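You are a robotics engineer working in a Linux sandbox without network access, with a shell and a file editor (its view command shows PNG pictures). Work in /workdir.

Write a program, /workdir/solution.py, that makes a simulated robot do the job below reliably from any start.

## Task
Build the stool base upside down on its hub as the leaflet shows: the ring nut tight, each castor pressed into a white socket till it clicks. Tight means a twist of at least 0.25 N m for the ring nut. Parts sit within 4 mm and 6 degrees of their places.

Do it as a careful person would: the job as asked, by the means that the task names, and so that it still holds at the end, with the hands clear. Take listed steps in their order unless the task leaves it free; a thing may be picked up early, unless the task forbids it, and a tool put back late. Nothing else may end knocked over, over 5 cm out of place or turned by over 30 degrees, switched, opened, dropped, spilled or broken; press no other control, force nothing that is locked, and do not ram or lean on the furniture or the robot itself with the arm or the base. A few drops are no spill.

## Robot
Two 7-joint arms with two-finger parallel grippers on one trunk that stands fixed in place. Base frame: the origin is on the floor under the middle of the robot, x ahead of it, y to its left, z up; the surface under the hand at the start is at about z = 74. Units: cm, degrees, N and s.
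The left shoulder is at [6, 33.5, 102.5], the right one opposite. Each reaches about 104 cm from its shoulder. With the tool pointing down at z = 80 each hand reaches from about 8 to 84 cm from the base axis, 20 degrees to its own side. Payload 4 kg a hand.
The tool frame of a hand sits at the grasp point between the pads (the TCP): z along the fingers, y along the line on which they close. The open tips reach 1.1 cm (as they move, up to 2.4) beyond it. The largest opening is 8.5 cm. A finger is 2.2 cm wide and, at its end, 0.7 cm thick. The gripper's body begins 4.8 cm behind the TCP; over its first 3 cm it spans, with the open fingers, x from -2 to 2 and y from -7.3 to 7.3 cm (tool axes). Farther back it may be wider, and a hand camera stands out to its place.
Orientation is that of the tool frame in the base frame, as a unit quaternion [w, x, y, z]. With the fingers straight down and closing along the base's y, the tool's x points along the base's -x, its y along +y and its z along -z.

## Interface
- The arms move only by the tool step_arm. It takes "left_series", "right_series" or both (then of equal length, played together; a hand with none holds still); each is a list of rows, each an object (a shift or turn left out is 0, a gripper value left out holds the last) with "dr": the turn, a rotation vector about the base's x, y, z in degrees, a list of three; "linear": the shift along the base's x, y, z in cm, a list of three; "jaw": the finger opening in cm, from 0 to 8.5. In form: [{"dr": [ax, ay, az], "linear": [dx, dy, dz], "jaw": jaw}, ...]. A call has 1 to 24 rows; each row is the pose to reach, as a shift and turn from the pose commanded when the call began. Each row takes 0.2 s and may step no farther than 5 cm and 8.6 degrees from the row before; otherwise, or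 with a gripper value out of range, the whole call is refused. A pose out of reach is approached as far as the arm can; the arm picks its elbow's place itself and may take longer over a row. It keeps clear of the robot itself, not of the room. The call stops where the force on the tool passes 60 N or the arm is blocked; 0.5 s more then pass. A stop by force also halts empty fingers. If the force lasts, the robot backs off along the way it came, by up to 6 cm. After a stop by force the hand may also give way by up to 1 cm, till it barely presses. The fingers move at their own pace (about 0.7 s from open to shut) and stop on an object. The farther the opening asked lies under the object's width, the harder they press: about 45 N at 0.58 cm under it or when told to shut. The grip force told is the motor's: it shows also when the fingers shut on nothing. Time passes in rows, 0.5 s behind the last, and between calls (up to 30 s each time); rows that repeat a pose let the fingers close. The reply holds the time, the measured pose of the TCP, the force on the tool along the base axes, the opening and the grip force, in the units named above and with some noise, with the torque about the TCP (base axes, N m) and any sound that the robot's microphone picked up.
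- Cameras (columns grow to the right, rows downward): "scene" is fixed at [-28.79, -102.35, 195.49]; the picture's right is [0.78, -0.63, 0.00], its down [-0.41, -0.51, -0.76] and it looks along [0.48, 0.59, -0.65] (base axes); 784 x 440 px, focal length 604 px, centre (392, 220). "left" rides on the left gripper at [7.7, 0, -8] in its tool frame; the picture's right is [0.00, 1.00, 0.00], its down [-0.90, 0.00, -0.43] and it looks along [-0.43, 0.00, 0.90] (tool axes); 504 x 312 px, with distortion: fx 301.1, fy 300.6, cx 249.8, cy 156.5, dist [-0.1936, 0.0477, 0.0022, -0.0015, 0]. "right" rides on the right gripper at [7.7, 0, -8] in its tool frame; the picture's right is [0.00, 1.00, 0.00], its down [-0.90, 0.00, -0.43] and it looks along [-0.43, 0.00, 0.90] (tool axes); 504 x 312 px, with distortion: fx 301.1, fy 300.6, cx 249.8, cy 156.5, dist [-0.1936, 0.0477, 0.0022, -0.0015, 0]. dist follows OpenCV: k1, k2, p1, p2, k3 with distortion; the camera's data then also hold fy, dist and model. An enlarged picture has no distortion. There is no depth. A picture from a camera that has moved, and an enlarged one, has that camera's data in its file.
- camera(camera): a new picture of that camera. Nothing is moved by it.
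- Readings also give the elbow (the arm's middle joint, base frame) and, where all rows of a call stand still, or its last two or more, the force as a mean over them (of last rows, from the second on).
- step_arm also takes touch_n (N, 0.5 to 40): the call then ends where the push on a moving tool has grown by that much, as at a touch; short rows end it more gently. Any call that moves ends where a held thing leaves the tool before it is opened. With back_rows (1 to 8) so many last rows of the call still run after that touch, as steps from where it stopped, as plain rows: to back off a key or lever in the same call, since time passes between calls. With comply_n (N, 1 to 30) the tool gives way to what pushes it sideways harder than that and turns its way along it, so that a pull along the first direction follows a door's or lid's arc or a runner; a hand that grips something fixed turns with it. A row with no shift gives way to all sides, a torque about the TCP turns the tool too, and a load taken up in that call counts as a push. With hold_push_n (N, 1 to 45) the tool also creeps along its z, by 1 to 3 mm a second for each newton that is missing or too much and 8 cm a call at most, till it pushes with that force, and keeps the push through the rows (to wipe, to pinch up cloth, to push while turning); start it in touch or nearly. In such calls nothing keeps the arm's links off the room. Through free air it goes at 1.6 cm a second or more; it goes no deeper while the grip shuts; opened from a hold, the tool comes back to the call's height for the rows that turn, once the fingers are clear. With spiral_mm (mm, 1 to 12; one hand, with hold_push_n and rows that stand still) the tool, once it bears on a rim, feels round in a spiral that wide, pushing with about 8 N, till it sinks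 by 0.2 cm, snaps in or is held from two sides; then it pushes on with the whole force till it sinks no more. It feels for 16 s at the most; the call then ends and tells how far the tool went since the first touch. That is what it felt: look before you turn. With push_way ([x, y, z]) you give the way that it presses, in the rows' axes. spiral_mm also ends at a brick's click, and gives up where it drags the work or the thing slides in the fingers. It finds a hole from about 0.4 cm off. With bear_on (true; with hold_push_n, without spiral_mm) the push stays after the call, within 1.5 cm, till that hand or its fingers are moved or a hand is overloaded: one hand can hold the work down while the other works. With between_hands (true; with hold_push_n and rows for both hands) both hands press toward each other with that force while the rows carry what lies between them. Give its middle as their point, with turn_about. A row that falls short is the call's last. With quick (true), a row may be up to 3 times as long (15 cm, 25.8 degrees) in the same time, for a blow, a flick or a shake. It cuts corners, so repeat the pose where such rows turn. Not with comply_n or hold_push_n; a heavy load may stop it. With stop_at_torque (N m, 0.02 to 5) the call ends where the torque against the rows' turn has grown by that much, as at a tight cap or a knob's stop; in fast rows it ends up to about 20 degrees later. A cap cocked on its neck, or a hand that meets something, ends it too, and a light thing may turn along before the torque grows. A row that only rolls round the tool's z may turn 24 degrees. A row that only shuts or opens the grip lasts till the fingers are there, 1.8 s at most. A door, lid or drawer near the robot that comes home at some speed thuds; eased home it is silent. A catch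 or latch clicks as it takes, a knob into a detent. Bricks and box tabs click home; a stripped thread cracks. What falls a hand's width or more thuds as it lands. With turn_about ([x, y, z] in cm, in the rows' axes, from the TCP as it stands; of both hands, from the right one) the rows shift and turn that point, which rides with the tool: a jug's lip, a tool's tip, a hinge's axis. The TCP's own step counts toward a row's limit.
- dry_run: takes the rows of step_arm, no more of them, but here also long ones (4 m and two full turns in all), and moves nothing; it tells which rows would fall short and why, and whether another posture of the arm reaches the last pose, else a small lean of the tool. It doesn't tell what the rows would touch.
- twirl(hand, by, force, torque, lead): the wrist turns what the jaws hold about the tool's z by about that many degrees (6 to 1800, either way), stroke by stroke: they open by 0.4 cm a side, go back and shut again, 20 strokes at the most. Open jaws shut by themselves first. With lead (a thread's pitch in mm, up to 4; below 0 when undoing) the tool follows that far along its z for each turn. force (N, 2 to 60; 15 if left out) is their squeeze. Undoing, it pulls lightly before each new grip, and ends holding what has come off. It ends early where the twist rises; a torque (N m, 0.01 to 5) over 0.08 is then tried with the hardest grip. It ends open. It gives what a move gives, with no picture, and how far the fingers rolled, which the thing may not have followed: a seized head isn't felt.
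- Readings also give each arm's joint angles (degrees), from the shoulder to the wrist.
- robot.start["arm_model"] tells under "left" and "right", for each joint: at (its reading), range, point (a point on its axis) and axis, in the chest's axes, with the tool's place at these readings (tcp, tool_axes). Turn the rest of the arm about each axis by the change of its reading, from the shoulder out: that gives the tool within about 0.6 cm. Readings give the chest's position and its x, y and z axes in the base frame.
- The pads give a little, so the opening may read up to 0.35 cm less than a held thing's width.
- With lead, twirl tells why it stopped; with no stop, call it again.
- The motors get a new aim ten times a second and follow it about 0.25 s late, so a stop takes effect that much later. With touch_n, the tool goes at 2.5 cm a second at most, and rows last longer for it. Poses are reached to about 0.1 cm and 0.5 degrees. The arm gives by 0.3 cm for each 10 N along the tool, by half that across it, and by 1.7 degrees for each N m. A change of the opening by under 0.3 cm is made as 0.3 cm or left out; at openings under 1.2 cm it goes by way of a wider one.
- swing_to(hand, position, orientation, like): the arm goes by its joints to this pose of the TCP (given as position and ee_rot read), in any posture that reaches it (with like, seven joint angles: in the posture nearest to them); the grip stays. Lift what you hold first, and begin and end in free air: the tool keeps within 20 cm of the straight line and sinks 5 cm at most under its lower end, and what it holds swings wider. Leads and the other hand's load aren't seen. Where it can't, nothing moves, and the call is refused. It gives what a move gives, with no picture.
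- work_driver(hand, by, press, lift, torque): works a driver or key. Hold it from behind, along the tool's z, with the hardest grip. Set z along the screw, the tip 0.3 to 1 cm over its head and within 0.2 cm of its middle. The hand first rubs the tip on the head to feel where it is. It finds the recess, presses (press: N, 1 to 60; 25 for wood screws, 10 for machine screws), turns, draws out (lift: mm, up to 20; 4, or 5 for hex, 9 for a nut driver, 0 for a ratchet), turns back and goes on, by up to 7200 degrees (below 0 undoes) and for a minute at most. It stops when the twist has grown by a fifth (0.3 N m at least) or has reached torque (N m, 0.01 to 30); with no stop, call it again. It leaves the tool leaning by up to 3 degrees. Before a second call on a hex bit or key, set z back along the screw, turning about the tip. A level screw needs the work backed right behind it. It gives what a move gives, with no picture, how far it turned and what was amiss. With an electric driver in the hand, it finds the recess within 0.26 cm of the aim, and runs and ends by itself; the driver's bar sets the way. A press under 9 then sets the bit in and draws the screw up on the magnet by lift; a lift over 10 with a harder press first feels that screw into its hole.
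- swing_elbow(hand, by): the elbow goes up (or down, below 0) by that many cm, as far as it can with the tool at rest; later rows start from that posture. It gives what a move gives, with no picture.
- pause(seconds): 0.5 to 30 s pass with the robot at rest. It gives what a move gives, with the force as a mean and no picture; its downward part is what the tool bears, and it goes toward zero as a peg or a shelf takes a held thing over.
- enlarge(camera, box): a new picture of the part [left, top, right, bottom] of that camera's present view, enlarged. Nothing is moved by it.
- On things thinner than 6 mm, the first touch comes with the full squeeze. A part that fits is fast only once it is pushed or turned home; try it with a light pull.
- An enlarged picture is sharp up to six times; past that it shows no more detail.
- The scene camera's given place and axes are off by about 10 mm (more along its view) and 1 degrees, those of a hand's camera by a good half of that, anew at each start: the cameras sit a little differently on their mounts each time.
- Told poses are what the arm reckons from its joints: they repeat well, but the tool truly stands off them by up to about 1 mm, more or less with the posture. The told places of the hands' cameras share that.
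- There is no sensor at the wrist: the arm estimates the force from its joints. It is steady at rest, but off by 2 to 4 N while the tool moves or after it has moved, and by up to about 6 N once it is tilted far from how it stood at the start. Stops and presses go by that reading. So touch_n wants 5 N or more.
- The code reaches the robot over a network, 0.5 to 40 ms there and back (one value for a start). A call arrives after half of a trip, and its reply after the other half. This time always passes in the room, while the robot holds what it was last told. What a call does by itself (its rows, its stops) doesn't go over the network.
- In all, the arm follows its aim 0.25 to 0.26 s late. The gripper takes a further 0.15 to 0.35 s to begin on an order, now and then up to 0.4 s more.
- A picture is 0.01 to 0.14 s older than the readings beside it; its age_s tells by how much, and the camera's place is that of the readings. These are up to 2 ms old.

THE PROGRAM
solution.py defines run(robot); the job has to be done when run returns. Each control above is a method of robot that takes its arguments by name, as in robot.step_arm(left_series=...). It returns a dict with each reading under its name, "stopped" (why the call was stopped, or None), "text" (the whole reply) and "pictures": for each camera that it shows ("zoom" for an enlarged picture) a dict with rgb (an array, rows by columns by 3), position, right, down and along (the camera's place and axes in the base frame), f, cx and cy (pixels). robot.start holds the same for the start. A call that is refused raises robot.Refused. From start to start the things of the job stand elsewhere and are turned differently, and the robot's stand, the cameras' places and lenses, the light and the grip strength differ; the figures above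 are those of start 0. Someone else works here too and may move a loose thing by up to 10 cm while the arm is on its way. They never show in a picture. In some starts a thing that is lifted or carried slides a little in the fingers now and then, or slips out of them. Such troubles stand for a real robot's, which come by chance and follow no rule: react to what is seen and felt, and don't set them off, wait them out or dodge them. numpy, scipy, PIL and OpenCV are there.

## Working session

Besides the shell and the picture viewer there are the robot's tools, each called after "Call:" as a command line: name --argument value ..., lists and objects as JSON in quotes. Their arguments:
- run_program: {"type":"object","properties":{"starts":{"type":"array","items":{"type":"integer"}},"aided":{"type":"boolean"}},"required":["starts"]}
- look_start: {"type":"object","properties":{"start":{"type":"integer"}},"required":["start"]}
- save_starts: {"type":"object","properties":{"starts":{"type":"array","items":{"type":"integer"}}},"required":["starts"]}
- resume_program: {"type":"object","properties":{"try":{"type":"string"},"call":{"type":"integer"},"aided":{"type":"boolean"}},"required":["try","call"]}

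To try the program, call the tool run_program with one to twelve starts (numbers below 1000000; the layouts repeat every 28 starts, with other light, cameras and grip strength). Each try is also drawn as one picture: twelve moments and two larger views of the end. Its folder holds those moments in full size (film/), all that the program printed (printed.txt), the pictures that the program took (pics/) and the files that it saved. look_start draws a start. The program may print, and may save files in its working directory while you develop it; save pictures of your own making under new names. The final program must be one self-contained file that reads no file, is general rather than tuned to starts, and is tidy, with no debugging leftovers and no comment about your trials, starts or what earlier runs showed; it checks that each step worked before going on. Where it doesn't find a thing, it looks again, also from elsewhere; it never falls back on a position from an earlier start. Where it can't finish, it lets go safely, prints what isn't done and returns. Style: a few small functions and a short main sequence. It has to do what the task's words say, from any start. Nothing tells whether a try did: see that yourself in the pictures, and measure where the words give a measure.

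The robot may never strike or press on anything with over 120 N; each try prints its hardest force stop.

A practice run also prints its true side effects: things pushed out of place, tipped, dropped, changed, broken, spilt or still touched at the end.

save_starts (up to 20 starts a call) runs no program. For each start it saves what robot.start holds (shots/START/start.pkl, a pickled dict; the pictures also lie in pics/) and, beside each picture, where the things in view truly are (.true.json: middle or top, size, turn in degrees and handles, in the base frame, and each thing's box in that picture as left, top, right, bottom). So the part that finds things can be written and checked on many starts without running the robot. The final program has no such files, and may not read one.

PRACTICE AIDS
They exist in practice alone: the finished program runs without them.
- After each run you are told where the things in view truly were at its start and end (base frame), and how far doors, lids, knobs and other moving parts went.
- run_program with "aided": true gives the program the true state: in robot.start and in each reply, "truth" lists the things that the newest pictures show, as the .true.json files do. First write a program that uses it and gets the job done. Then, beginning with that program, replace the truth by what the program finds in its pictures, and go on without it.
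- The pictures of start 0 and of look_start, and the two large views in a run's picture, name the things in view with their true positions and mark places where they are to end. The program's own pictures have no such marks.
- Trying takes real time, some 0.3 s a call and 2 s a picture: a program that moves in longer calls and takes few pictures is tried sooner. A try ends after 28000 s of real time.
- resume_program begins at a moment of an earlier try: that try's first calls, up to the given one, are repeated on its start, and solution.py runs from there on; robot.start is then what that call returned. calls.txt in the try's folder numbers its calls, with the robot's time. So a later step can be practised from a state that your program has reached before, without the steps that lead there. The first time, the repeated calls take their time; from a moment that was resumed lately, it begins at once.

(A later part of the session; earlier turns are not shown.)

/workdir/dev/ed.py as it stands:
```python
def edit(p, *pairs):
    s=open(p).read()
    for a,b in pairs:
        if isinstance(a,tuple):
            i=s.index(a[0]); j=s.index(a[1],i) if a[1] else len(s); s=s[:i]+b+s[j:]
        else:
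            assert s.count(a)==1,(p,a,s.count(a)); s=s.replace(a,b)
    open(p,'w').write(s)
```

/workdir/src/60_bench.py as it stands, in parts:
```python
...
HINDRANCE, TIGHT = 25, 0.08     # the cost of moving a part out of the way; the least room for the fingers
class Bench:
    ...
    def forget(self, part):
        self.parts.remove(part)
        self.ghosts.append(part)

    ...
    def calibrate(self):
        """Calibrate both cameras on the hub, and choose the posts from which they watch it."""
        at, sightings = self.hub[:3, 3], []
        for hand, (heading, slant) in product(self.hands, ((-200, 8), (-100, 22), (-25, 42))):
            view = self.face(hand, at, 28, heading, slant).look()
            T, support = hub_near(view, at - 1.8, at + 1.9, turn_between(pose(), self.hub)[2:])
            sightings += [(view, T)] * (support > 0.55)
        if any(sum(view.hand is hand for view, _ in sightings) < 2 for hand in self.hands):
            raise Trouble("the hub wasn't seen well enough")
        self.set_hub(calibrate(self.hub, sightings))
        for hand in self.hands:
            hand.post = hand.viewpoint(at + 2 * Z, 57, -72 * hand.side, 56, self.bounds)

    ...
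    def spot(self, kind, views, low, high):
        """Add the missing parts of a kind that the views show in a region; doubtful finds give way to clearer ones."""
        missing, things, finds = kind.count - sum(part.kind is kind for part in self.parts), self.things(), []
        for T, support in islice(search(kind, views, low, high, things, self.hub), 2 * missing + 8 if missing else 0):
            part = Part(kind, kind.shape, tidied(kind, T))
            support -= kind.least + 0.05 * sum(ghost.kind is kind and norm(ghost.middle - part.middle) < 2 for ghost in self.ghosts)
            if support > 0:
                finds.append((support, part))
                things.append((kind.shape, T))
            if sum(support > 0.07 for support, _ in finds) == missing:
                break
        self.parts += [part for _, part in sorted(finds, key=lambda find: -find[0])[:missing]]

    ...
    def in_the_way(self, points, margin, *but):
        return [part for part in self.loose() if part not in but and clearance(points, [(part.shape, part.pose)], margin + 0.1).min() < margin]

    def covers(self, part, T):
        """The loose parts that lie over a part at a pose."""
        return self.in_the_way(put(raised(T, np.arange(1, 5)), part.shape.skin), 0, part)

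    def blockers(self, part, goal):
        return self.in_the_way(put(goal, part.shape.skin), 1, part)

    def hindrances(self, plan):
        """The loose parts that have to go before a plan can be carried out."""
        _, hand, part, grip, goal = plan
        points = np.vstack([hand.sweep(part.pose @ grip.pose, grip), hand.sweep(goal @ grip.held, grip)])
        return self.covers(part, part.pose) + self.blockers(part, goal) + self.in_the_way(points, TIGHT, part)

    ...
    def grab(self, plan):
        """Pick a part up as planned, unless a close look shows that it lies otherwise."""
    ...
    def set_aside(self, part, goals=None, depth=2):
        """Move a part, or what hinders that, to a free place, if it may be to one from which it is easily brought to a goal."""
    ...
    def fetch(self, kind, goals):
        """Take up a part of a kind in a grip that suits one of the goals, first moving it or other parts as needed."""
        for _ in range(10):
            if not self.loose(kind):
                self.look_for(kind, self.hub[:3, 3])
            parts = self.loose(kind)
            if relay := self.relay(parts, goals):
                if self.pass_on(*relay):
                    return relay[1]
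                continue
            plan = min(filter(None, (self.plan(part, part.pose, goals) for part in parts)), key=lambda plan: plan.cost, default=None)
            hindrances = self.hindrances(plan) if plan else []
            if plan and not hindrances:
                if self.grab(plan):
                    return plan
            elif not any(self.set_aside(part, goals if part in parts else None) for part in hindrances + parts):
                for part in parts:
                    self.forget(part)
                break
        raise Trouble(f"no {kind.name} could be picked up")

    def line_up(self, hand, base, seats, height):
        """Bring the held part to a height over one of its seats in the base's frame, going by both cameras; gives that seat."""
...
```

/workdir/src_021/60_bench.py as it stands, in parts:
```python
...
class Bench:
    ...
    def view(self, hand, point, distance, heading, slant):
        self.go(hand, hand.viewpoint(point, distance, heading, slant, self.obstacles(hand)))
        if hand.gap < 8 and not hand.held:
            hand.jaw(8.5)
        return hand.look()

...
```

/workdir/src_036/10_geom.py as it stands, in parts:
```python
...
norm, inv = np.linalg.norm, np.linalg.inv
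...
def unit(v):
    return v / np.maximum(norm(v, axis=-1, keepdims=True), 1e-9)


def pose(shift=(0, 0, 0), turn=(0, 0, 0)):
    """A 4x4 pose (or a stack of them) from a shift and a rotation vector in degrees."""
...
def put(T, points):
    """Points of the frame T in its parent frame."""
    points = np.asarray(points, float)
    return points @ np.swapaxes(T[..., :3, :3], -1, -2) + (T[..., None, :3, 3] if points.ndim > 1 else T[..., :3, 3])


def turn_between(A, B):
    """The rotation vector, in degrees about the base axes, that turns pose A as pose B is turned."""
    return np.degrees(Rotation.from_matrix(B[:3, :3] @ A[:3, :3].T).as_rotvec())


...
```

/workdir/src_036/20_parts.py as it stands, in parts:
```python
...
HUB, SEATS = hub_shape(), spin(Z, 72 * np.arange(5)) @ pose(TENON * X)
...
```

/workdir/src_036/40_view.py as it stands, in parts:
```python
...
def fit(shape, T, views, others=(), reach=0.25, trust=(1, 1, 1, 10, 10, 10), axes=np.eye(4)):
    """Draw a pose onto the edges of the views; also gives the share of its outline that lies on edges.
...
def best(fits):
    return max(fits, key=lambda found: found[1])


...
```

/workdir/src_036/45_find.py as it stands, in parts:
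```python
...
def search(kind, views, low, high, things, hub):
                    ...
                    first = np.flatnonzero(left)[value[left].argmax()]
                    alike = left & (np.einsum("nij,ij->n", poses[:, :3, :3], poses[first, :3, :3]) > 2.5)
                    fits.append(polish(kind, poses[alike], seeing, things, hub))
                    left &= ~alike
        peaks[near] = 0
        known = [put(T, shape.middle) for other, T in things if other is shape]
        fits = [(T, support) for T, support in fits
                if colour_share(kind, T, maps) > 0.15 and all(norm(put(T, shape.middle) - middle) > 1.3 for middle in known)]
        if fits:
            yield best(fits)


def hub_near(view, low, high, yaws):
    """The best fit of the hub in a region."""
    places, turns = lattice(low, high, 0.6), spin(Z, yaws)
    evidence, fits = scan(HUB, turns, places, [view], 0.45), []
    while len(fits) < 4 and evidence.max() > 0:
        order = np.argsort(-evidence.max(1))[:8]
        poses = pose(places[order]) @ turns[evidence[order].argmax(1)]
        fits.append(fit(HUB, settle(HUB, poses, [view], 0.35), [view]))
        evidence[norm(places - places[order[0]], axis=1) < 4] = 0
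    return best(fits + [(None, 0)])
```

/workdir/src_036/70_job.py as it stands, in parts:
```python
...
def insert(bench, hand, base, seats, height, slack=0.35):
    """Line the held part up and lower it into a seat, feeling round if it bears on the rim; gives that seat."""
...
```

```bash
cd /workdir; rm -rf src_038; cp -r src src_038; python - <<'E'
import sys; sys.path.insert(0,'dev')
from ed import edit
edit('src/45_find.py',
('''    return best(fits + [(None, 0)])
''','''    if fits:
        T = best(fits)[0]
        upright, ray = pose(T[:3, 3], turn_between(pose(), T) * Z), unit((T - view.camera)[:3, 3])
        fits += [fit(HUB, pose(depth * ray) @ upright, [view]) for depth in (-0.8, -0.4, 0, 0.4, 0.8)]
    return best(fits + [(None, 0)])
'''))
edit('src/60_bench.py',
('sightings += [(view, T)] * (support > 0.55)','sightings += [(view, T)] * (support > 0.66)'),
('''            if support > 0:
                finds.append((support, part))
''','''            x, y, z = put(inv(self.hub), part.middle)
            if support > 0 and (np.hypot(x, y) > 5 or z > 0):       # a slot of the hub may pass for a socket
                finds.append((support, part))
'''),
('''            hindrances = self.hindrances(plan) if plan else []
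            if plan and not hindrances:
                if self.grab(plan):
                    return plan
            elif not any(self.set_aside(part, goals if part in parts else None) for part in hindrances + parts):
                for part in parts:
                    self.forget(part)
                break
''','''            hindrances = self.hindrances(plan) if plan else []
            movers = hindrances + [part for part in parts if not (plan and part.handled)]
            if plan and not hindrances:
                if self.grab(plan):
                    return plan
            elif not any(self.set_aside(part, goals if part in parts else None) for part in movers):
                for part in dict.fromkeys(hindrances or parts):
                    self.forget(part)
                if not plan:
                    break
'''))
E
sed -n 1,40p src/10_geom.py; cat build.sh
```

```text
"""Builds the stool base upside down on its hub: five legs, the plate, the ring nut, five sockets and five castors.

Things are found by fitting the edges of their shapes to the pictures of the hands' cameras, which are first calibrated
on the hub. One hand works while the other watches. A part is looked at before it is gripped, as it hangs over its seat
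and once it is in; after any trouble the hands are emptied, the place is looked at afresh and the step is tried again.

Units are cm, degrees and N; poses are 4x4 matrices in the base frame unless another is named.
"""
from collections import namedtuple
from contextlib import suppress
from copy import copy
from functools import cached_property, lru_cache
from heapq import heappop, heappush
from itertools import chain, islice, product

import cv2
import numpy as np
from scipy.optimize import least_squares
from scipy.spatial import ConvexHull
from scipy.spatial.transform import Rotation

# ---------------------------------------------------------------- poses

X, Y, Z = np.eye(3)
norm, inv = np.linalg.norm, np.linalg.inv
random = np.random.default_rng(0)


def unit(v):
    return v / np.maximum(norm(v, axis=-1, keepdims=True), 1e-9)


def pose(shift=(0, 0, 0), turn=(0, 0, 0)):
    """A 4x4 pose (or a stack of them) from a shift and a rotation vector in degrees."""
    shift, turn = np.broadcast_arrays(np.array(shift, float), np.array(turn, float))
    T = np.zeros(shift.shape[:-1] + (4, 4))
    T[..., :3, :3] = Rotation.from_rotvec(np.radians(turn).reshape(-1, 3)).as_matrix().reshape(shift.shape + (3,))
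    T[..., :3, 3], T[..., 3, 3] = shift, 1
    return T

cd /workdir; cat src/*.py "$@" > solution.py; python3 -c "
import time;t=time.time();exec(open('solution.py').read().split('# ======== dev')[0]);print('ok %.1fs'%(time.time()-t))"
```

```bash
cd /workdir; python - <<'E'
import sys; sys.path.insert(0,'dev')
from ed import edit
edit('src/60_bench.py',
('for part in dict.fromkeys(hindrances or parts):','for part in hindrances or parts:'),
('return self.covers(part, part.pose) + self.blockers(part, goal) + self.in_the_way(points, TIGHT, part)',
 'return list(dict.fromkeys(self.covers(part, part.pose) + self.blockers(part, goal) + self.in_the_way(points, TIGHT, part)))'),
('''        """Take up a part of a kind in a grip that suits one of the goals, first moving it or other parts as needed."""
''','''        """Take up a part of a kind in a grip that suits one of the goals, first moving it or other parts as needed.

        What can't be gripped at all is taken to have been mistaken."""
'''))
E
bash build.sh dev/dbg.py; df -h /workdir | tail -1
```

```text
ok 4.5s
/dev/vda        252G  7.3G   74G   9% /
```

Call:
run_program --starts '[76,80,89,90,102,105,107,110,112,113,114,115]' --aided true

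```text
start 76: the program ran to its end; ended at 1394 s after 1027 calls; force stops 0; side effects: none; picture: runs/039_start76/film.png
truly, at the start (base frame, cm): stool leg middle [50.2, 44.8, 77.8], turned 90.0 degrees; white socket middle [64.0, -19.4, 76.1], turned 87.0 degrees; stool leg middle [56.3, 44.8, 77.8], turned 90.0 degrees; white socket middle [78.6, -25.2, 76.1], turned -135.0 degrees; stool leg middle [62.4, 44.8, 77.8], turned 90.0 degrees; white socket middle [77.6, -18.6, 76.1], turned 118.0 degrees; stool leg middle [68.5, 44.8, 77.8], turned 90.0 degrees; white socket middle [62.0, -35.9, 75.2], turned -153.0 degrees; stool leg middle [82.0, 40.8, 76.8], turned 0.0 degrees; white socket middle [66.9, -3.6, 76.1], turned 7.0 degrees; clamp plate middle [54.5, -12.8, 75.4], turned -90.0 degrees; stool castor middle [45.4, -22.8, 76.0], turned -84.0 degrees; stool castor middle [53.9, -37.5, 76.0], turned 172.0 degrees; stool castor middle [79.9, -36.1, 76.1], turned -77.0 degrees; stool castor middle [68.2, -24.5, 76.9], turned 91.0 degrees; stool castor middle [52.6, -27.4, 77.5], turned -110.0 degrees
truly, at the end (base frame, cm): stool leg middle [71.4, 23.2, 78.4], turned 71.0 degrees; stool leg middle [58.2, 19.2, 78.4], turned 143.0 degrees; stool leg middle [57.9, 5.4, 78.4], turned -145.0 degrees; white socket middle [73.8, 30.1, 80.5], turned 92.0 degrees; stool leg middle [70.9, 0.8, 78.4], turned -73.0 degrees; white socket middle [52.0, 1.3, 80.5], turned 81.0 degrees; stool leg middle [79.3, 11.8, 78.4], turned -1.0 degrees; white socket middle [86.6, 11.7, 80.5], turned 27.0 degrees; clamp plate middle [67.6, 12.1, 79.4], turned -148.0 degrees; stool castor middle [51.8, 0.0, 83.1], turned -98.0 degrees; stool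 castor middle [72.8, 29.2, 83.1], turned -140.0 degrees; stool castor middle [72.9, -7.2, 83.1], turned -99.0 degrees; stool castor middle [85.5, 11.0, 83.1], turned -148.0 degrees; stool castor middle [52.0, 22.3, 83.1], turned -109.0 degrees; ring nut middle [67.5, 12.1, 80.9], turned -131.0 degrees
[101 201s 352] survey [67.55 12.03 79.11] r[0.  0.  0.2] [1, 1, 5, 5, 5] drift [ 0.   -0.09  0.09] [-0.07  0.15  0.04]
[1022 1388s] The stool base is built.
[1025 1394s 2383] end [1, 1, 5, 5, 5] aside cccc presses 5

start 80: the program ran to its end; ended at 1394 s after 1053 calls; force stops 0; side effects: none; picture: runs/039_start80/film.png
truly, at the start (base frame, cm): stool leg middle [49.0, 43.1, 77.8], turned 84.0 degrees; white socket middle [83.1, -19.9, 76.1], turned -11.0 degrees; stool leg middle [56.3, 44.8, 77.8], turned 90.0 degrees; white socket middle [67.3, -21.9, 76.1], turned 91.0 degrees; stool leg middle [62.4, 44.8, 77.8], turned 90.0 degrees; white socket middle [73.2, -22.1, 76.1], turned -90.0 degrees; stool leg middle [74.8, 34.2, 76.8], turned 2.0 degrees; white socket middle [75.1, -37.7, 75.2], turned 61.0 degrees; stool leg middle [80.5, 43.2, 76.8], turned 27.0 degrees; white socket middle [76.1, -32.2, 76.1], turned 111.0 degrees; clamp plate middle [51.2, -12.1, 75.4], turned -90.0 degrees; stool castor middle [45.6, -21.9, 76.5], turned 97.0 degrees; stool castor middle [59.9, 1.3, 76.9], turned -79.0 degrees; stool castor middle [65.8, -26.6, 76.9], turned 134.0 degrees; stool castor middle [66.9, -15.0, 76.9], turned 120.0 degrees; stool castor middle [50.5, -35.1, 76.1], turned -9.0 degrees
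truly, at the end (base frame, cm): stool leg middle [58.1, 19.2, 78.4], turned 143.0 degrees; white socket middle [86.6, 11.8, 80.5], turned -38.0 degrees; stool leg middle [57.9, 5.3, 78.4], turned -145.0 degrees; white socket middle [52.0, 1.2, 80.5], turned -48.0 degrees; stool leg middle [71.0, 0.8, 78.4], turned -73.0 degrees; white socket middle [52.4, 23.5, 80.5], turned -22.0 degrees; stool leg middle [71.4, 23.2, 78.4], turned 71.0 degrees; stool leg middle [79.4, 11.9, 78.4], turned -1.0 degrees; white socket middle [73.1, -6.2, 80.5], turned -164.0 degrees; clamp plate middle [67.6, 12.1, 79.4], turned 49.0 degrees; stool castor middle [51.2, 23.0, 83.1], turned -157.0 degrees; stool castor middle [85.4, 11.5, 83.1], turned -167.0 degrees; stool castor middle [73.2, 28.9, 83.1], turned -120.0 degrees; stool castor middle [72.9, -4.9, 83.1], turned 97.0 degrees; stool castor middle [52.7, 0.2, 83.1], turned -52.0 degrees; ring nut middle [67.5, 12.1, 80.9], turned 141.0 degrees
[101 193s 299] survey [67.47 12.   79.12] r[ 0.   0.  -0.2] [1, 1, 5, 5, 5] drift [ 0.08  0.03 -0.05] [-0.02  0.02  0.12]
[1047 1388s] The stool base is built.
[1050 1394s 2357] end [1, 1, 5, 5, 5] aside ccc presses 5

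start 89: the program ran to its end; ended at 1536 s after 1135 calls; force stops 0; side effects: none; picture: runs/039_start89/film.png
truly, at the start (base frame, cm): stool leg middle [49.3, 20.6, 76.8], turned 94.0 degrees; white socket middle [73.2, -28.5, 76.1], turned -90.0 degrees; stool leg middle [56.3, 29.8, 77.8], turned 90.0 degrees; white socket middle [78.0, -34.7, 76.1], turned -123.0 degrees; stool leg middle [62.4, 29.8, 77.8], turned 90.0 degrees; white socket middle [83.8, -40.2, 76.1], turned 150.0 degrees; stool leg middle [82.2, 6.6, 76.8], turned -47.0 degrees; white socket middle [82.7, -53.2, 75.2], turned 134.0 degrees; stool leg middle [73.9, 26.3, 76.8], turned 147.0 degrees; white socket middle [75.5, -50.6, 74.9], turned 8.0 degrees; clamp plate middle [51.5, -26.1, 75.4], turned 90.0 degrees; stool castor middle [60.8, -52.9, 76.0], turned 26.0 degrees; stool castor middle [63.2, -16.1, 76.9], turned 49.0 degrees; stool castor middle [70.3, -43.8, 76.9], turned 101.0 degrees; stool castor middle [61.2, -37.9, 76.9], turned 94.0 degrees; stool castor middle [54.4, -50.9, 76.1], turned -85.0 degrees
truly, at the end (base frame, cm): stool leg middle [79.3, -3.2, 78.4], turned 0.0 degrees; stool leg middle [58.1, 4.2, 78.4], turned 143.0 degrees; stool leg middle [57.8, -9.8, 78.4], turned -144.0 degrees; white socket middle [52.4, 8.5, 80.5], turned -138.0 degrees; stool leg middle [70.9, -14.3, 78.4], turned -72.0 degrees; stool leg middle [71.4, 8.1, 78.4], turned 71.0 degrees; white socket middle [51.9, -14.0, 80.5], turned -103.0 degrees; clamp plate middle [67.5, -3.0, 79.4], turned 103.0 degrees; stool castor middle [51.1, 8.3, 83.1], turned -171.0 degrees; stool castor middle [52.0, -12.7, 83.1], turned 88.0 degrees; stool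 castor middle [73.1, 13.9, 83.1], turned -124.0 degrees; stool castor middle [71.9, -21.1, 83.1], turned -179.0 degrees; stool castor middle [85.4, -3.8, 83.1], turned -150.0 degrees; ring nut middle [67.5, -3.0, 80.9], turned -128.0 degrees
[103 211s 345] survey [67.44 -2.97 78.93] r[ 0.   0.  -0.1] [1, 1, 5, 5, 5] drift [ 0.01 -0.08  0.05] [ 0.17 -0.07 -0.05]
[225 344s] fit_leg: the left hand  in row 5 (left hand): the held thing left the tool; 
[246 383s 665] look_for leg [61.43 17.83 92.92]
[745 971s 1711] look_for socket [ 75.14 -50.35  75.58]
[1128 1529s] The stool base is built.
[1132 1536s 2523] end [1, 1, 5, 5, 5] aside sccc presses 5

start 90: the program ran to its end; ended at 1367 s after 1018 calls; force stops 0; side effects: none; picture: runs/039_start90/film.png
truly, at the start (base frame, cm): stool leg middle [50.2, 44.8, 77.8], turned 90.0 degrees; white socket middle [76.7, -12.3, 76.1], turned 129.0 degrees; stool leg middle [56.3, 44.8, 77.8], turned 90.0 degrees; white socket middle [73.5, -20.3, 76.1], turned -28.0 degrees; stool leg middle [62.4, 44.8, 77.8], turned 90.0 degrees; white socket middle [68.7, -24.5, 76.1], turned 135.0 degrees; stool leg middle [81.1, 23.9, 76.8], turned -75.0 degrees; white socket middle [63.8, -7.9, 76.1], turned -91.0 degrees; stool leg middle [75.7, 42.7, 76.8], turned 132.0 degrees; white socket middle [78.7, -31.9, 76.1], turned -94.0 degrees; clamp plate middle [55.4, -12.2, 75.4], turned -88.0 degrees; stool castor middle [59.6, -39.9, 77.2], turned 56.0 degrees; stool castor middle [51.8, -23.2, 78.4], turned 0.0 degrees; stool castor middle [72.1, -30.3, 77.2], turned -148.0 degrees; stool castor middle [58.8, -23.2, 78.4], turned 0.0 degrees; stool castor middle [66.6, -35.2, 76.1], turned -146.0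 degrees
truly, at the end (base frame, cm): stool leg middle [71.4, 23.1, 78.4], turned 71.0 degrees; stool leg middle [58.1, 19.1, 78.4], turned 143.0 degrees; white socket middle [52.4, 23.4, 80.5], turned -20.0 degrees; stool leg middle [57.8, 5.2, 78.4], turned -145.0 degrees; white socket middle [73.2, -6.1, 80.5], turned -132.0 degrees; stool leg middle [79.2, 11.8, 78.4], turned 0.0 degrees; white socket middle [86.4, 11.8, 80.5], turned -30.0 degrees; stool leg middle [71.0, 0.7, 78.4], turned -72.0 degrees; white socket middle [52.0, 1.0, 80.5], turned 95.0 degrees; clamp plate middle [67.5, 12.0, 79.4], turned 152.0 degrees; stool castor middle [51.5, 2.2, 83.1], turned 111.0 degrees; stool castor middle [72.0, -5.9, 83.1], turned 168.0 degrees; stool castor middle [51.1, 23.3, 83.1], turned -174.0 degrees; stool castor middle [87.4, 12.5, 83.1], turned 32.0 degrees; stool castor middle [73.0, 28.9, 83.1], turned -125.0 degrees; ring nut middle [67.5, 12.0, 80.9], turned 21.0 degrees
[101 188s 237] survey [67.54 12.12 78.98] r[0.  0.  0.1] [1, 1, 5, 5, 5] drift [ 0.   -0.07  0.1 ] [ 0.03  0.03 -0.03]
[116 214s] fit_leg: the left hand  in row 5 (left hand): the held thing left the tool; 
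[139 256s 341] look_for leg [50.24 39.96 84.97]
[1012 1360s] The stool base is built.
[1015 1366s 2290] end [1, 1, 5, 5, 5] aside c presses 5

start 102: the program ran to its end; ended at 1332 s after 1024 calls; force stops 0; side effects: none; picture: runs/039_start102/film.png
truly, at the start (base frame, cm): stool leg middle [46.7, 34.7, 76.6], turned 117.0 degrees; white socket middle [83.4, -23.8, 76.1], turned -81.0 degrees; stool leg middle [56.3, 44.8, 77.8], turned 90.0 degrees; white socket middle [76.1, -12.3, 76.1], turned -140.0 degrees; stool leg middle [62.4, 44.8, 77.8], turned 90.0 degrees; white socket middle [77.0, -23.6, 76.1], turned 14.0 degrees; stool leg middle [68.5, 44.8, 77.8], turned 90.0 degrees; white socket middle [60.5, -1.8, 76.1], turned -17.0 degrees; stool leg middle [81.4, 21.8, 76.8], turned -132.0 degrees; white socket middle [74.6, -36.2, 75.2], turned -21.0 degrees; clamp plate middle [50.7, -11.6, 75.4], turned -156.0 degrees; stool castor middle [53.0, -24.5, 77.8], turned 77.0 degrees; stool castor middle [65.6, -3.9, 76.9], turned -175.0 degrees; stool castor middle [49.6, -36.1, 76.0], turned -146.0 degrees; stool castor middle [61.2, -22.6, 76.9], turned -87.0 degrees; stool castor middle [62.5, -39.7, 76.0], turned 55.0 degrees
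truly, at the end (base frame, cm): stool leg middle [71.0, 0.8, 78.4], turned -72.0 degrees; white socket middle [52.4, 23.4, 80.5], turned -36.0 degrees; stool leg middle [71.4, 23.2, 78.4], turned 71.0 degrees; stool leg middle [58.1, 19.1, 78.4], turned 143.0 degrees; white socket middle [73.2, -6.0, 80.5], turned 61.0 degrees; stool leg middle [57.9, 5.3, 78.4], turned -145.0 degrees; white socket middle [86.6, 11.7, 80.5], turned 22.0 degrees; stool leg middle [79.4, 11.8, 78.4], turned 0.0 degrees; white socket middle [52.0, 1.2, 80.5], turned -87.0 degrees; clamp plate middle [67.6, 12.1, 79.4], turned -62.0 degrees; stool castor middle [87.6, 12.4, 83.1], turned 31.0 degrees; stool castor middle [73.1, 29.0, 83.1], turned -124.0 degrees; stool castor middle [52.8, 22.3, 83.1], turned -67.0 degrees; stool castor middle [52.2, 0.0, 83.1], turned -83.0 degrees; stool castor middle [73.0, -7.2, 83.1], turned -100.0 degrees; ring nut middle [67.6, 12.0, 80.9], turned 1.0 degrees
[101 197s 365] survey [67.53 12.04 79.03] r[ 0.   0.  -0.2] [1, 1, 5, 5, 5] drift [ 0.14 -0.03  0.05] [-0.23  0.04 -0.11]
[641 845s] fit_socket: the right arm's swing  (right hand): the held thing left the tool; 
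[663 887s 1664] look_for socket [68.81 -0.42 92.82]
[1020 1326s] The stool base is built.
[1023 1332s 2359] end [1, 1, 5, 5, 5] aside cc presses 5

start 105: the program ran to its end; ended at 1553 s after 1146 calls; force stops 0; side effects: none; picture: runs/039_start105/film.png
truly, at the start (base frame, cm): stool leg middle [50.2, 44.8, 77.8], turned 90.0 degrees; white socket middle [73.1, -19.7, 76.1], turned 133.0 degrees; stool leg middle [56.3, 44.8, 77.8], turned 90.0 degrees; white socket middle [79.3, -23.1, 76.1], turned 145.0 degrees; stool leg middle [62.4, 44.8, 77.8], turned 90.0 degrees; white socket middle [83.6, -17.4, 76.1], turned -128.0 degrees; stool leg middle [68.5, 44.8, 77.8], turned 90.0 degrees; white socket middle [48.6, -37.3, 75.2], turned 39.0 degrees; stool leg middle [80.2, 41.1, 76.8], turned 105.0 degrees; white socket middle [68.5, -38.0, 75.2], turned -173.0 degrees; clamp plate middle [50.6, -12.9, 75.4], turned 119.0 degrees; stool castor middle [76.8, -36.6, 76.0], turned -34.0 degrees; stool castor middle [58.7, -35.0, 76.0], turned -28.0 degrees; stool castor middle [63.5, -7.0, 76.9], turned -175.0 degrees; stool castor middle [62.0, -22.5, 76.9], turned 95.0 degrees; stool castor middle [65.1, 0.7, 77.0], turned 21.0 degrees
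truly, at the end (base frame, cm): stool leg middle [58.1, 19.2, 78.4], turned 143.0 degrees; white socket middle [86.4, 12.1, 80.5], turned -140.0 degrees; stool leg middle [70.9, 0.8, 78.4], turned -73.0 degrees; white socket middle [73.8, 30.1, 80.5], turned -173.0 degrees; stool leg middle [57.8, 5.3, 78.4], turned -145.0 degrees; white socket middle [52.3, 23.5, 80.5], turned -5.0 degrees; stool leg middle [71.4, 23.2, 78.4], turned 71.0 degrees; stool leg middle [79.2, 12.0, 78.4], turned 0.0 degrees; white socket middle [52.0, 1.2, 80.5], turned 44.0 degrees; clamp plate middle [67.5, 12.0, 79.4], turned -176.0 degrees; stool castor middle [52.8, 22.4, 83.1], turned -66.0 degrees; stool castor middle [52.1, 0.0, 83.1], turned -84.0 degrees; stool castor middle [73.1, 29.0, 83.1], turned -125.0 degrees; stool castor middle [72.4, -7.1, 83.1], turned -121.0 degrees; stool castor middle [85.4, 11.4, 83.1], turned -147.0 degrees; ring nut middle [67.4, 12.1, 80.9], turned 171.0 degrees
[101 196s 365] survey [67.54 11.91 79.11] r[0.  0.  0.3] [1, 1, 5, 5, 5] drift [ 0.03 -0.15  0.06] [ 0.11  0.1  -0.07]
[369 483s] fit_leg: the leg can't be made out in the fingers
[531 671s] screw_nut: the ring nut wasn't caught
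[1138 1548s] The stool base is built.
[1141 1553s 2548] end [1, 1, 5, 5, 5] aside cccc presses 5

start 107: the program ran to its end; ended at 2471 s after 1650 calls; force stops 0; side effects: none; picture: runs/039_start107/film.png
truly, at the start (base frame, cm): stool leg middle [50.2, 44.8, 77.8], turned 90.0 degrees; white socket middle [64.0, -16.0, 76.1], turned -104.0 degrees; stool leg middle [56.3, 44.8, 77.8], turned 90.0 degrees; white socket middle [76.9, -22.2, 76.1], turned 66.0 degrees; stool leg middle [62.4, 44.8, 77.8], turned 90.0 degrees; white socket middle [82.1, -24.5, 76.1], turned -151.0 degrees; stool leg middle [72.4, 44.7, 77.8], turned 123.0 degrees; white socket middle [47.1, -39.4, 75.2], turned 138.0 degrees; stool leg middle [81.9, 23.3, 76.8], turned 89.0 degrees; white socket middle [64.5, -38.5, 75.2], turned 55.0 degrees; clamp plate middle [55.2, -10.2, 75.4], turned -90.0 degrees; stool castor middle [48.6, -38.9, 76.0], turned 17.0 degrees; stool castor middle [55.1, -17.7, 77.0], turned -131.0 degrees; stool castor middle [80.8, -38.1, 76.0], turned 105.0 degrees; stool castor middle [64.5, -23.9, 76.9], turned 84.0 degrees; stool castor middle [66.5, -0.7, 76.9], turned 21.0 degrees
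truly, at the end (base frame, cm): stool leg middle [70.9, 0.7, 78.4], turned -73.0 degrees; white socket middle [86.5, 11.7, 80.5], turned -32.0 degrees; stool leg middle [79.3, 11.8, 78.4], turned -1.0 degrees; white socket middle [73.1, -6.2, 80.5], turned 102.0 degrees; stool leg middle [71.4, 23.2, 78.4], turned 71.0 degrees; white socket middle [73.8, 30.0, 80.5], turned -103.0 degrees; stool leg middle [57.8, 5.3, 78.4], turned -145.0 degrees; stool leg middle [58.1, 19.2, 78.4], turned 143.0 degrees; white socket middle [51.9, 1.1, 80.5], turned -64.0 degrees; clamp plate middle [67.5, 12.0, 79.4], turned -90.0 degrees; stool castor middle [87.6, 12.3, 83.1], turned 31.0 degrees; stool castor middle [50.9, 1.8, 83.1], turned 143.0 degrees; stool castor middle [52.8, 22.4, 83.1], turned -67.0 degrees; stool castor middle [73.0, 29.0, 83.1], turned -125.0 degrees; stool castor middle [71.9, -6.3, 83.1], turned -175.0 degrees; ring nut middle [67.5, 12.0, 80.9], turned -129.0 degrees
[101 199s 332] survey [67.42 12.04 78.98] r[0.  0.  0.1] [1, 1, 5, 5, 4] drift [ 0.04 -0.03 -0.02] [ 0.01 -0.05 -0.14]
[159 296s 483] look_for leg [50.15 44.81 77.94]
[305 450s 787] lower leg l 2.90 [ 0.5 -0.3 -0.7]
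[384 522s] fit_leg: the leg can't be made out in the fingers
[508 684s 1162] look_for leg [58.44 30.08 77.89]
[1039 1507s 2336] look_for socket [67.42 12.04 78.98]
[1067 1566s 2398] look_for socket [72.48 -6.37 82.44]
[1345 2082s 2876] look_for socket [86.25 11.43 82.06]
[1641 2459s] The stool base is built.
[1645 2471s 3362] end [1, 1, 5, 5, 5] aside ccscc presses 6

start 110: the program ran to its end; ended at 1820 s after 1274 calls; force stops 0; side effects: none; picture: runs/039_start110/film.png
truly, at the start (base frame, cm): stool leg middle [50.2, 34.8, 77.8], turned 90.0 degrees; white socket middle [66.9, -32.7, 76.1], turned -86.0 degrees; stool leg middle [56.3, 34.8, 77.8], turned 90.0 degrees; white socket middle [84.4, -25.7, 76.1], turned 93.0 degrees; stool leg middle [62.4, 34.8, 77.8], turned 90.0 degrees; white socket middle [72.9, -25.9, 76.1], turned 111.0 degrees; stool leg middle [68.5, 34.8, 77.8], turned 90.0 degrees; white socket middle [61.7, -17.0, 76.1], turned -26.0 degrees; stool leg middle [80.3, 37.3, 76.4], turned 101.0 degrees; white socket middle [73.7, -46.6, 75.2], turned 160.0 degrees; clamp plate middle [51.3, -23.6, 75.4], turned 84.0 degrees; stool castor middle [48.9, -14.6, 76.9], turned 74.0 degrees; stool castor middle [56.5, -12.0, 76.9], turned -134.0 degrees; stool castor middle [59.3, -51.2, 77.2], turned -35.0 degrees; stool castor middle [58.8, -33.2, 78.4], turned 0.0 degrees; stool castor middle [63.4, -11.9, 76.9], turned 23.0 degrees
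truly, at the end (base frame, cm): stool leg middle [58.1, 9.1, 78.4], turned 143.0 degrees; white socket middle [73.1, -16.0, 80.5], turned 28.0 degrees; stool leg middle [79.4, 1.8, 78.4], turned -1.0 degrees; white socket middle [52.4, 13.4, 80.5], turned 166.0 degrees; stool leg middle [71.3, 13.1, 78.4], turned 71.0 degrees; white socket middle [52.0, -8.9, 80.5], turned -65.0 degrees; stool leg middle [71.0, -9.2, 78.4], turned -73.0 degrees; white socket middle [86.6, 1.7, 80.5], turned 20.0 degrees; stool leg middle [57.9, -4.8, 78.4], turned -145.0 degrees; clamp plate middle [67.5, 2.0, 79.4], turned -97.0 degrees; stool castor middle [72.4, -15.0, 83.1], turned 123.0 degrees; stool castor middle [73.1, 18.9, 83.1], turned -122.0 degrees; stool castor middle [53.2, -8.4, 83.1], turned 22.0 degrees; stool castor middle [87.6, 2.3, 83.1], turned 31.0 degrees; stool castor middle [51.2, 13.3, 83.1], turned -171.0 degrees; ring nut middle [67.5, 2.0, 80.9], turned 5.0 degrees
[102 218s 376] survey [67.46  2.01 79.04] r[ 0.   0.  -0.2] [1, 1, 5, 5, 5] drift [ 0.09 -0.05 -0.03] [-0.08  0.09  0.05]
[320 513s] fit_leg: the left hand  in row 5 (left hand): the held thing left the tool; 
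[342 556s 951] look_for leg [56.3  29.88 85.06]
[358 580s] fit_leg: the left hand  in row 1 (left hand): the held thing left the tool; 
[381 623s 1028] look_for leg [68.56 32.04 81.28]
[499 734s] fit_leg: the left hand  in row 4 (left hand): the held thing left the tool; 
[522 776s 1240] look_for leg [67.93 31.85 84.26]
[1183 1707s] fit_castor: the left hand  in row 5 (left hand): the held thing left the tool; 
[1206 1752s 2656] look_for castor [52.56 32.14 83.7 ]
[1266 1814s] The stool base is built.
[1269 1820s 2759] end [1, 1, 5, 5, 5] aside ccccc presses 5

start 112: the program ran to its end; ended at 1629 s after 1172 calls; force stops 0; side effects: none; picture: runs/039_start112/film.png
truly, at the start (base frame, cm): stool leg middle [50.0, 33.4, 76.8], turned 82.0 degrees; white socket middle [69.7, -15.7, 76.1], turned -155.0 degrees; stool leg middle [56.3, 39.8, 77.8], turned 90.0 degrees; white socket middle [75.4, -22.8, 76.1], turned 99.0 degrees; stool leg middle [62.4, 39.8, 77.8], turned 90.0 degrees; white socket middle [71.6, -29.5, 76.1], turned 0.0 degrees; stool leg middle [76.2, 36.5, 76.8], turned 156.0 degrees; white socket middle [74.6, -41.0, 75.2], turned 146.0 degrees; stool leg middle [84.2, -9.0, 76.8], turned -50.0 degrees; white socket middle [78.0, -31.8, 76.1], turned 66.0 degrees; clamp plate middle [54.5, -17.8, 75.4], turned -90.0 degrees; stool castor middle [53.3, -44.0, 76.0], turned 79.0 degrees; stool castor middle [53.2, -21.2, 77.9], turned -116.0 degrees; stool castor middle [67.2, -10.4, 76.9], turned 118.0 degrees; stool castor middle [58.8, -28.2, 78.4], turned 0.0 degrees; stool castor middle [66.5, -30.5, 77.0], turned 87.0 degrees
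truly, at the end (base frame, cm): stool leg middle [71.3, 18.1, 78.4], turned 71.0 degrees; white socket middle [51.9, -3.9, 80.5], turned 48.0 degrees; stool leg middle [58.1, 14.1, 78.4], turned 144.0 degrees; white socket middle [86.5, 6.7, 80.5], turned 130.0 degrees; stool leg middle [57.8, 0.3, 78.4], turned -145.0 degrees; white socket middle [73.2, -11.1, 80.5], turned 43.0 degrees; stool leg middle [71.0, -4.3, 78.4], turned -72.0 degrees; white socket middle [52.3, 18.3, 80.5], turned 35.0 degrees; stool leg middle [79.3, 6.8, 78.4], turned -1.0 degrees; white socket middle [73.6, 24.9, 80.5], turned 138.0 degrees; clamp plate middle [67.5, 7.0, 79.4], turned -179.0 degrees; stool castor middle [85.3, 6.6, 83.1], turned -179.0 degrees; stool castor middle [52.7, 19.4, 83.1], turned 69.0 degrees; stool castor middle [51.5, -2.7, 83.1], turned 111.0 degrees; stool castor middle [74.7, 25.5, 83.1], turned 28.0 degrees; stool castor middle [72.2, -11.8, 83.1], turned -144.0 degrees
[101 197s 369] survey [67.54  7.   79.06] r[0.  0.  0.3] [1, 1, 5, 5, 5] drift [ 0.02 -0.11 -0.01] [0.05 0.04 0.  ]
[568 799s] fit_socket: the socket wasn't caught
[662 930s] fit_socket: the right hand  in row 4 (right hand): the held thing left the tool; 
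[686 964s 1726] look_for socket [ 74.49 -41.51  83.27]
[1164 1618s] The stool base is built.
[1167 1629s 2645] end [1, 1, 5, 5, 5] aside lcsc presses 5

start 113: the program ran to its end; ended at 1343 s after 1025 calls; force stops 0; side effects: none; picture: runs/039_start113/film.png
truly, at the start (base frame, cm): stool leg middle [50.2, 44.8, 77.8], turned 90.0 degrees; white socket middle [78.6, -13.6, 76.1], turned -70.0 degrees; stool leg middle [56.3, 44.8, 77.8], turned 90.0 degrees; white socket middle [71.6, -15.7, 76.1], turned 69.0 degrees; stool leg middle [62.4, 44.8, 77.8], turned 90.0 degrees; white socket middle [83.1, -13.5, 76.1], turned -175.0 degrees; stool leg middle [84.5, 25.9, 76.8], turned -90.0 degrees; white socket middle [77.7, -37.4, 75.2], turned 62.0 degrees; stool leg middle [78.1, 47.1, 76.8], turned 30.0 degrees; white socket middle [76.5, -32.4, 76.1], turned 171.0 degrees; clamp plate middle [53.0, -14.5, 75.4], turned -8.0 degrees; stool castor middle [45.5, -35.7, 76.0], turned 44.0 degrees; stool castor middle [60.1, -25.9, 76.9], turned -13.0 degrees; stool castor middle [62.3, -2.9, 76.9], turned -70.0 degrees; stool castor middle [68.7, -22.5, 76.9], turned -94.0 degrees; stool castor middle [65.1, -37.0, 76.0], turned -124.0 degrees
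truly, at the end (base frame, cm): stool leg middle [71.3, 23.1, 78.4], turned 71.0 degrees; stool leg middle [58.1, 19.1, 78.4], turned 143.0 degrees; white socket middle [86.5, 11.7, 80.5], turned 138.0 degrees; stool leg middle [57.9, 5.2, 78.4], turned -145.0 degrees; white socket middle [52.1, 1.1, 80.5], turned -91.0 degrees; stool leg middle [70.9, 0.9, 78.4], turned -73.0 degrees; white socket middle [52.4, 23.5, 80.5], turned 155.0 degrees; stool leg middle [79.2, 11.8, 78.4], turned -1.0 degrees; white socket middle [73.0, -6.0, 80.5], turned -145.0 degrees; clamp plate middle [67.6, 12.0, 79.4], turned -113.0 degrees; stool castor middle [72.8, -7.2, 83.1], turned -101.0 degrees; stool castor middle [51.6, -0.1, 83.1], turned -113.0 degrees; stool castor middle [72.8, 29.1, 83.1], turned -137.0 degrees; stool castor middle [51.9, 22.4, 83.1], turned -114.0 degrees; stool castor middle [85.3, 11.3, 83.1], turned -165.0 degrees; ring nut middle [67.5, 12.0, 80.9], turned 110.0 degrees
[101 188s 285] survey [67.43 11.96 78.99] r[ 0.   0.  -0.1] [1, 1, 5, 5, 5] drift [ 0.04 -0.07 -0.02] [-0.04  0.08  0.04]
[652 876s] fit_socket: the socket wasn't caught
[1016 1336s] The stool base is built.
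[1019 1343s 2266] end [1, 1, 5, 5, 5] aside c presses 5

start 114: the program ran to its end; ended at 1446 s after 1032 calls; force stops 0; side effects: none; picture: runs/039_start114/film.png
truly, at the start (base frame, cm): stool leg middle [50.6, 30.2, 76.8], turned 86.0 degrees; white socket middle [59.8, -34.9, 76.1], turned -95.0 degrees; stool leg middle [56.3, 34.8, 77.8], turned 90.0 degrees; white socket middle [63.7, -34.8, 76.1], turned -73.0 degrees; stool leg middle [62.4, 34.8, 77.8], turned 90.0 degrees; white socket middle [82.2, -34.6, 76.1], turned 33.0 degrees; stool leg middle [68.5, 34.8, 77.8], turned 90.0 degrees; white socket middle [47.9, -45.6, 75.2], turned -170.0 degrees; stool leg middle [83.0, 29.7, 76.8], turned 120.0 degrees; white socket middle [72.4, -48.9, 75.2], turned 168.0 degrees; clamp plate middle [50.3, -19.0, 75.4], turned -83.0 degrees; stool castor middle [61.1, -12.5, 76.9], turned -32.0 degrees; stool castor middle [53.1, -34.8, 77.8], turned 126.0 degrees; stool castor middle [58.1, -48.1, 76.0], turned -3.0 degrees; stool castor middle [65.6, -29.2, 76.9], turned 108.0 degrees; stool castor middle [77.7, -47.7, 76.0], turned 71.0 degrees
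truly, at the end (base frame, cm): stool leg middle [79.3, 1.9, 78.4], turned -1.0 degrees; white socket middle [52.0, -8.8, 80.5], turned 138.0 degrees; stool leg middle [71.3, 13.2, 78.4], turned 71.0 degrees; white socket middle [52.4, 13.3, 80.5], turned 79.0 degrees; stool leg middle [57.9, -4.7, 78.4], turned -146.0 degrees; white socket middle [86.6, 1.8, 80.5], turned 58.0 degrees; stool leg middle [58.2, 9.0, 78.4], turned 143.0 degrees; stool leg middle [71.0, -9.2, 78.4], turned -73.0 degrees; clamp plate middle [67.5, 2.1, 79.4], turned 95.0 degrees; stool castor middle [52.0, 14.5, 83.1], turned 113.0 degrees; stool castor middle [87.6, 2.4, 83.1], turned 29.0 degrees; stool castor middle [51.8, -10.0, 83.1], turned -99.0 degrees; stool castor middle [73.3, 18.8, 83.1], turned -109.0 degrees; stool castor middle [73.1, -17.3, 83.1], turned -87.0 degrees; ring nut middle [67.5, 2.0, 80.9], turned -128.0 degrees
[103 217s 321] survey [67.5   2.   79.04] r[ 0.   0.  -0.2] [1, 1, 5, 5, 5] drift [ 0.09 -0.02  0.05] [-0.06  0.07 -0.02]
[1027 1441s] The stool base is built.
[1030 1446s 2384] end [1, 1, 5, 5, 5] aside cccc presses 5

start 115: the program ran to its end; ended at 3603 s after 2117 calls; force stops 0; side effects: none; picture: runs/039_start115/film.png
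truly, at the start (base frame, cm): stool leg middle [50.2, 34.8, 77.8], turned 90.0 degrees; white socket middle [67.7, -22.4, 76.1], turned -1.0 degrees; stool leg middle [56.3, 34.8, 77.8], turned 90.0 degrees; white socket middle [73.2, -22.2, 76.1], turned 102.0 degrees; stool leg middle [62.4, 34.8, 77.8], turned 90.0 degrees; white socket middle [68.7, -27.1, 76.1], turned -97.0 degrees; stool leg middle [81.0, 14.3, 76.8], turned -135.0 degrees; white socket middle [79.5, -41.6, 76.1], turned -6.0 degrees; stool leg middle [73.8, 35.4, 77.8], turned 76.0 degrees; white socket middle [63.6, -15.9, 76.1], turned -63.0 degrees; clamp plate middle [54.5, -22.8, 75.4], turned -90.0 degrees; stool castor middle [61.4, -9.5, 76.9], turned -12.0 degrees; stool castor middle [56.3, -32.0, 77.8], turned -63.0 degrees; stool castor middle [67.2, -46.5, 76.0], turned -171.0 degrees; stool castor middle [81.2, -33.2, 76.9], turned 58.0 degrees; stool castor middle [64.8, -35.5, 76.9], turned -29.0 degrees
truly, at the end (base frame, cm): stool leg middle [57.8, -4.8, 78.4], turned -145.0 degrees; white socket middle [73.6, 19.9, 80.5], turned -32.0 degrees; stool leg middle [58.1, 9.2, 78.4], turned 143.0 degrees; white socket middle [52.0, -8.9, 80.5], turned 44.0 degrees; stool leg middle [71.3, 13.1, 78.4], turned 72.0 degrees; white socket middle [73.1, -16.1, 80.5], turned -75.0 degrees; stool leg middle [79.4, 1.8, 78.4], turned -1.0 degrees; stool leg middle [71.0, -9.2, 78.4], turned -73.0 degrees; white socket middle [86.6, 1.6, 80.5], turned -3.0 degrees; clamp plate middle [67.6, 2.0, 79.4], turned -76.0 degrees; stool castor middle [85.7, 2.5, 83.1], turned 135.0 degrees; stool castor middle [92.2, -4.1, 75.6], turned -143.0 degrees; stool castor middle [73.2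, 18.7, 83.1], turned -107.0 degrees; stool castor middle [53.1, 12.6, 83.1], turned -50.0 degrees; stool castor middle [73.1, -17.3, 83.1], turned -88.0 degrees; ring nut middle [67.5, 2.0, 80.9], turned -8.0 degrees
[103 213s 327] survey [67.51  2.08 79.06] r[0.  0.  0.1] [1, 1, 5, 5, 5] drift [ 0.01 -0.    0.07] [ 0.05 -0.01 -0.17]
[390 532s 934] lower leg l 2.40 [-0.6  0.   1.3]
[765 992s] fit_socket: the right arm's swing  (right hand): the held thing left the tool; 
[787 1034s 1797] look_for socket [ 61.04 -12.9   92.75]
[851 1118s] fit_castor: the right arm's swing  (right hand): the held thing left the tool; 
[874 1160s 1953] look_for castor [85.31 -1.8  92.48]
[1108 1479s] fit_castor: no castor could be picked up
[1184 1632s 2570] look_for castor [67.51  2.08 79.06]
[1184 1632s] fit_castor: no castor could be picked up
[1241 1750s 2709] look_for castor [67.51  2.08 79.06]
[1241 1750s] fit_castor: no castor could be picked up
[1261 1790s 2750] look_for castor [67.51  2.08 79.06]
[1381 2051s 3001] look_for castor [51.94 18.98 77.56]
[1381 2051s] fit_castor: no castor could be picked up
[1594 2501s] fit_castor: a castor is missing
[1672 2660s 3586] look_for castor [67.51  2.08 79.06]
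[1672 2660s] fit_castor: no castor could be picked up
[1886 3123s] fit_castor: a castor is missing
[2099 3573s] fit_castor: a castor is missing
[2114 3603s] run:1851 run:1754 persist:1738 fit_castor:1723 _dfetch:1828 fetch:1541 g:1812 look_for:1253 look_round:1227 look:1079 _dcall:1778 KeyboardInterrupt('cap')
[2114 3603s 4493] end [1, 1, 5, 4, 5] aside cccc presses 4
```

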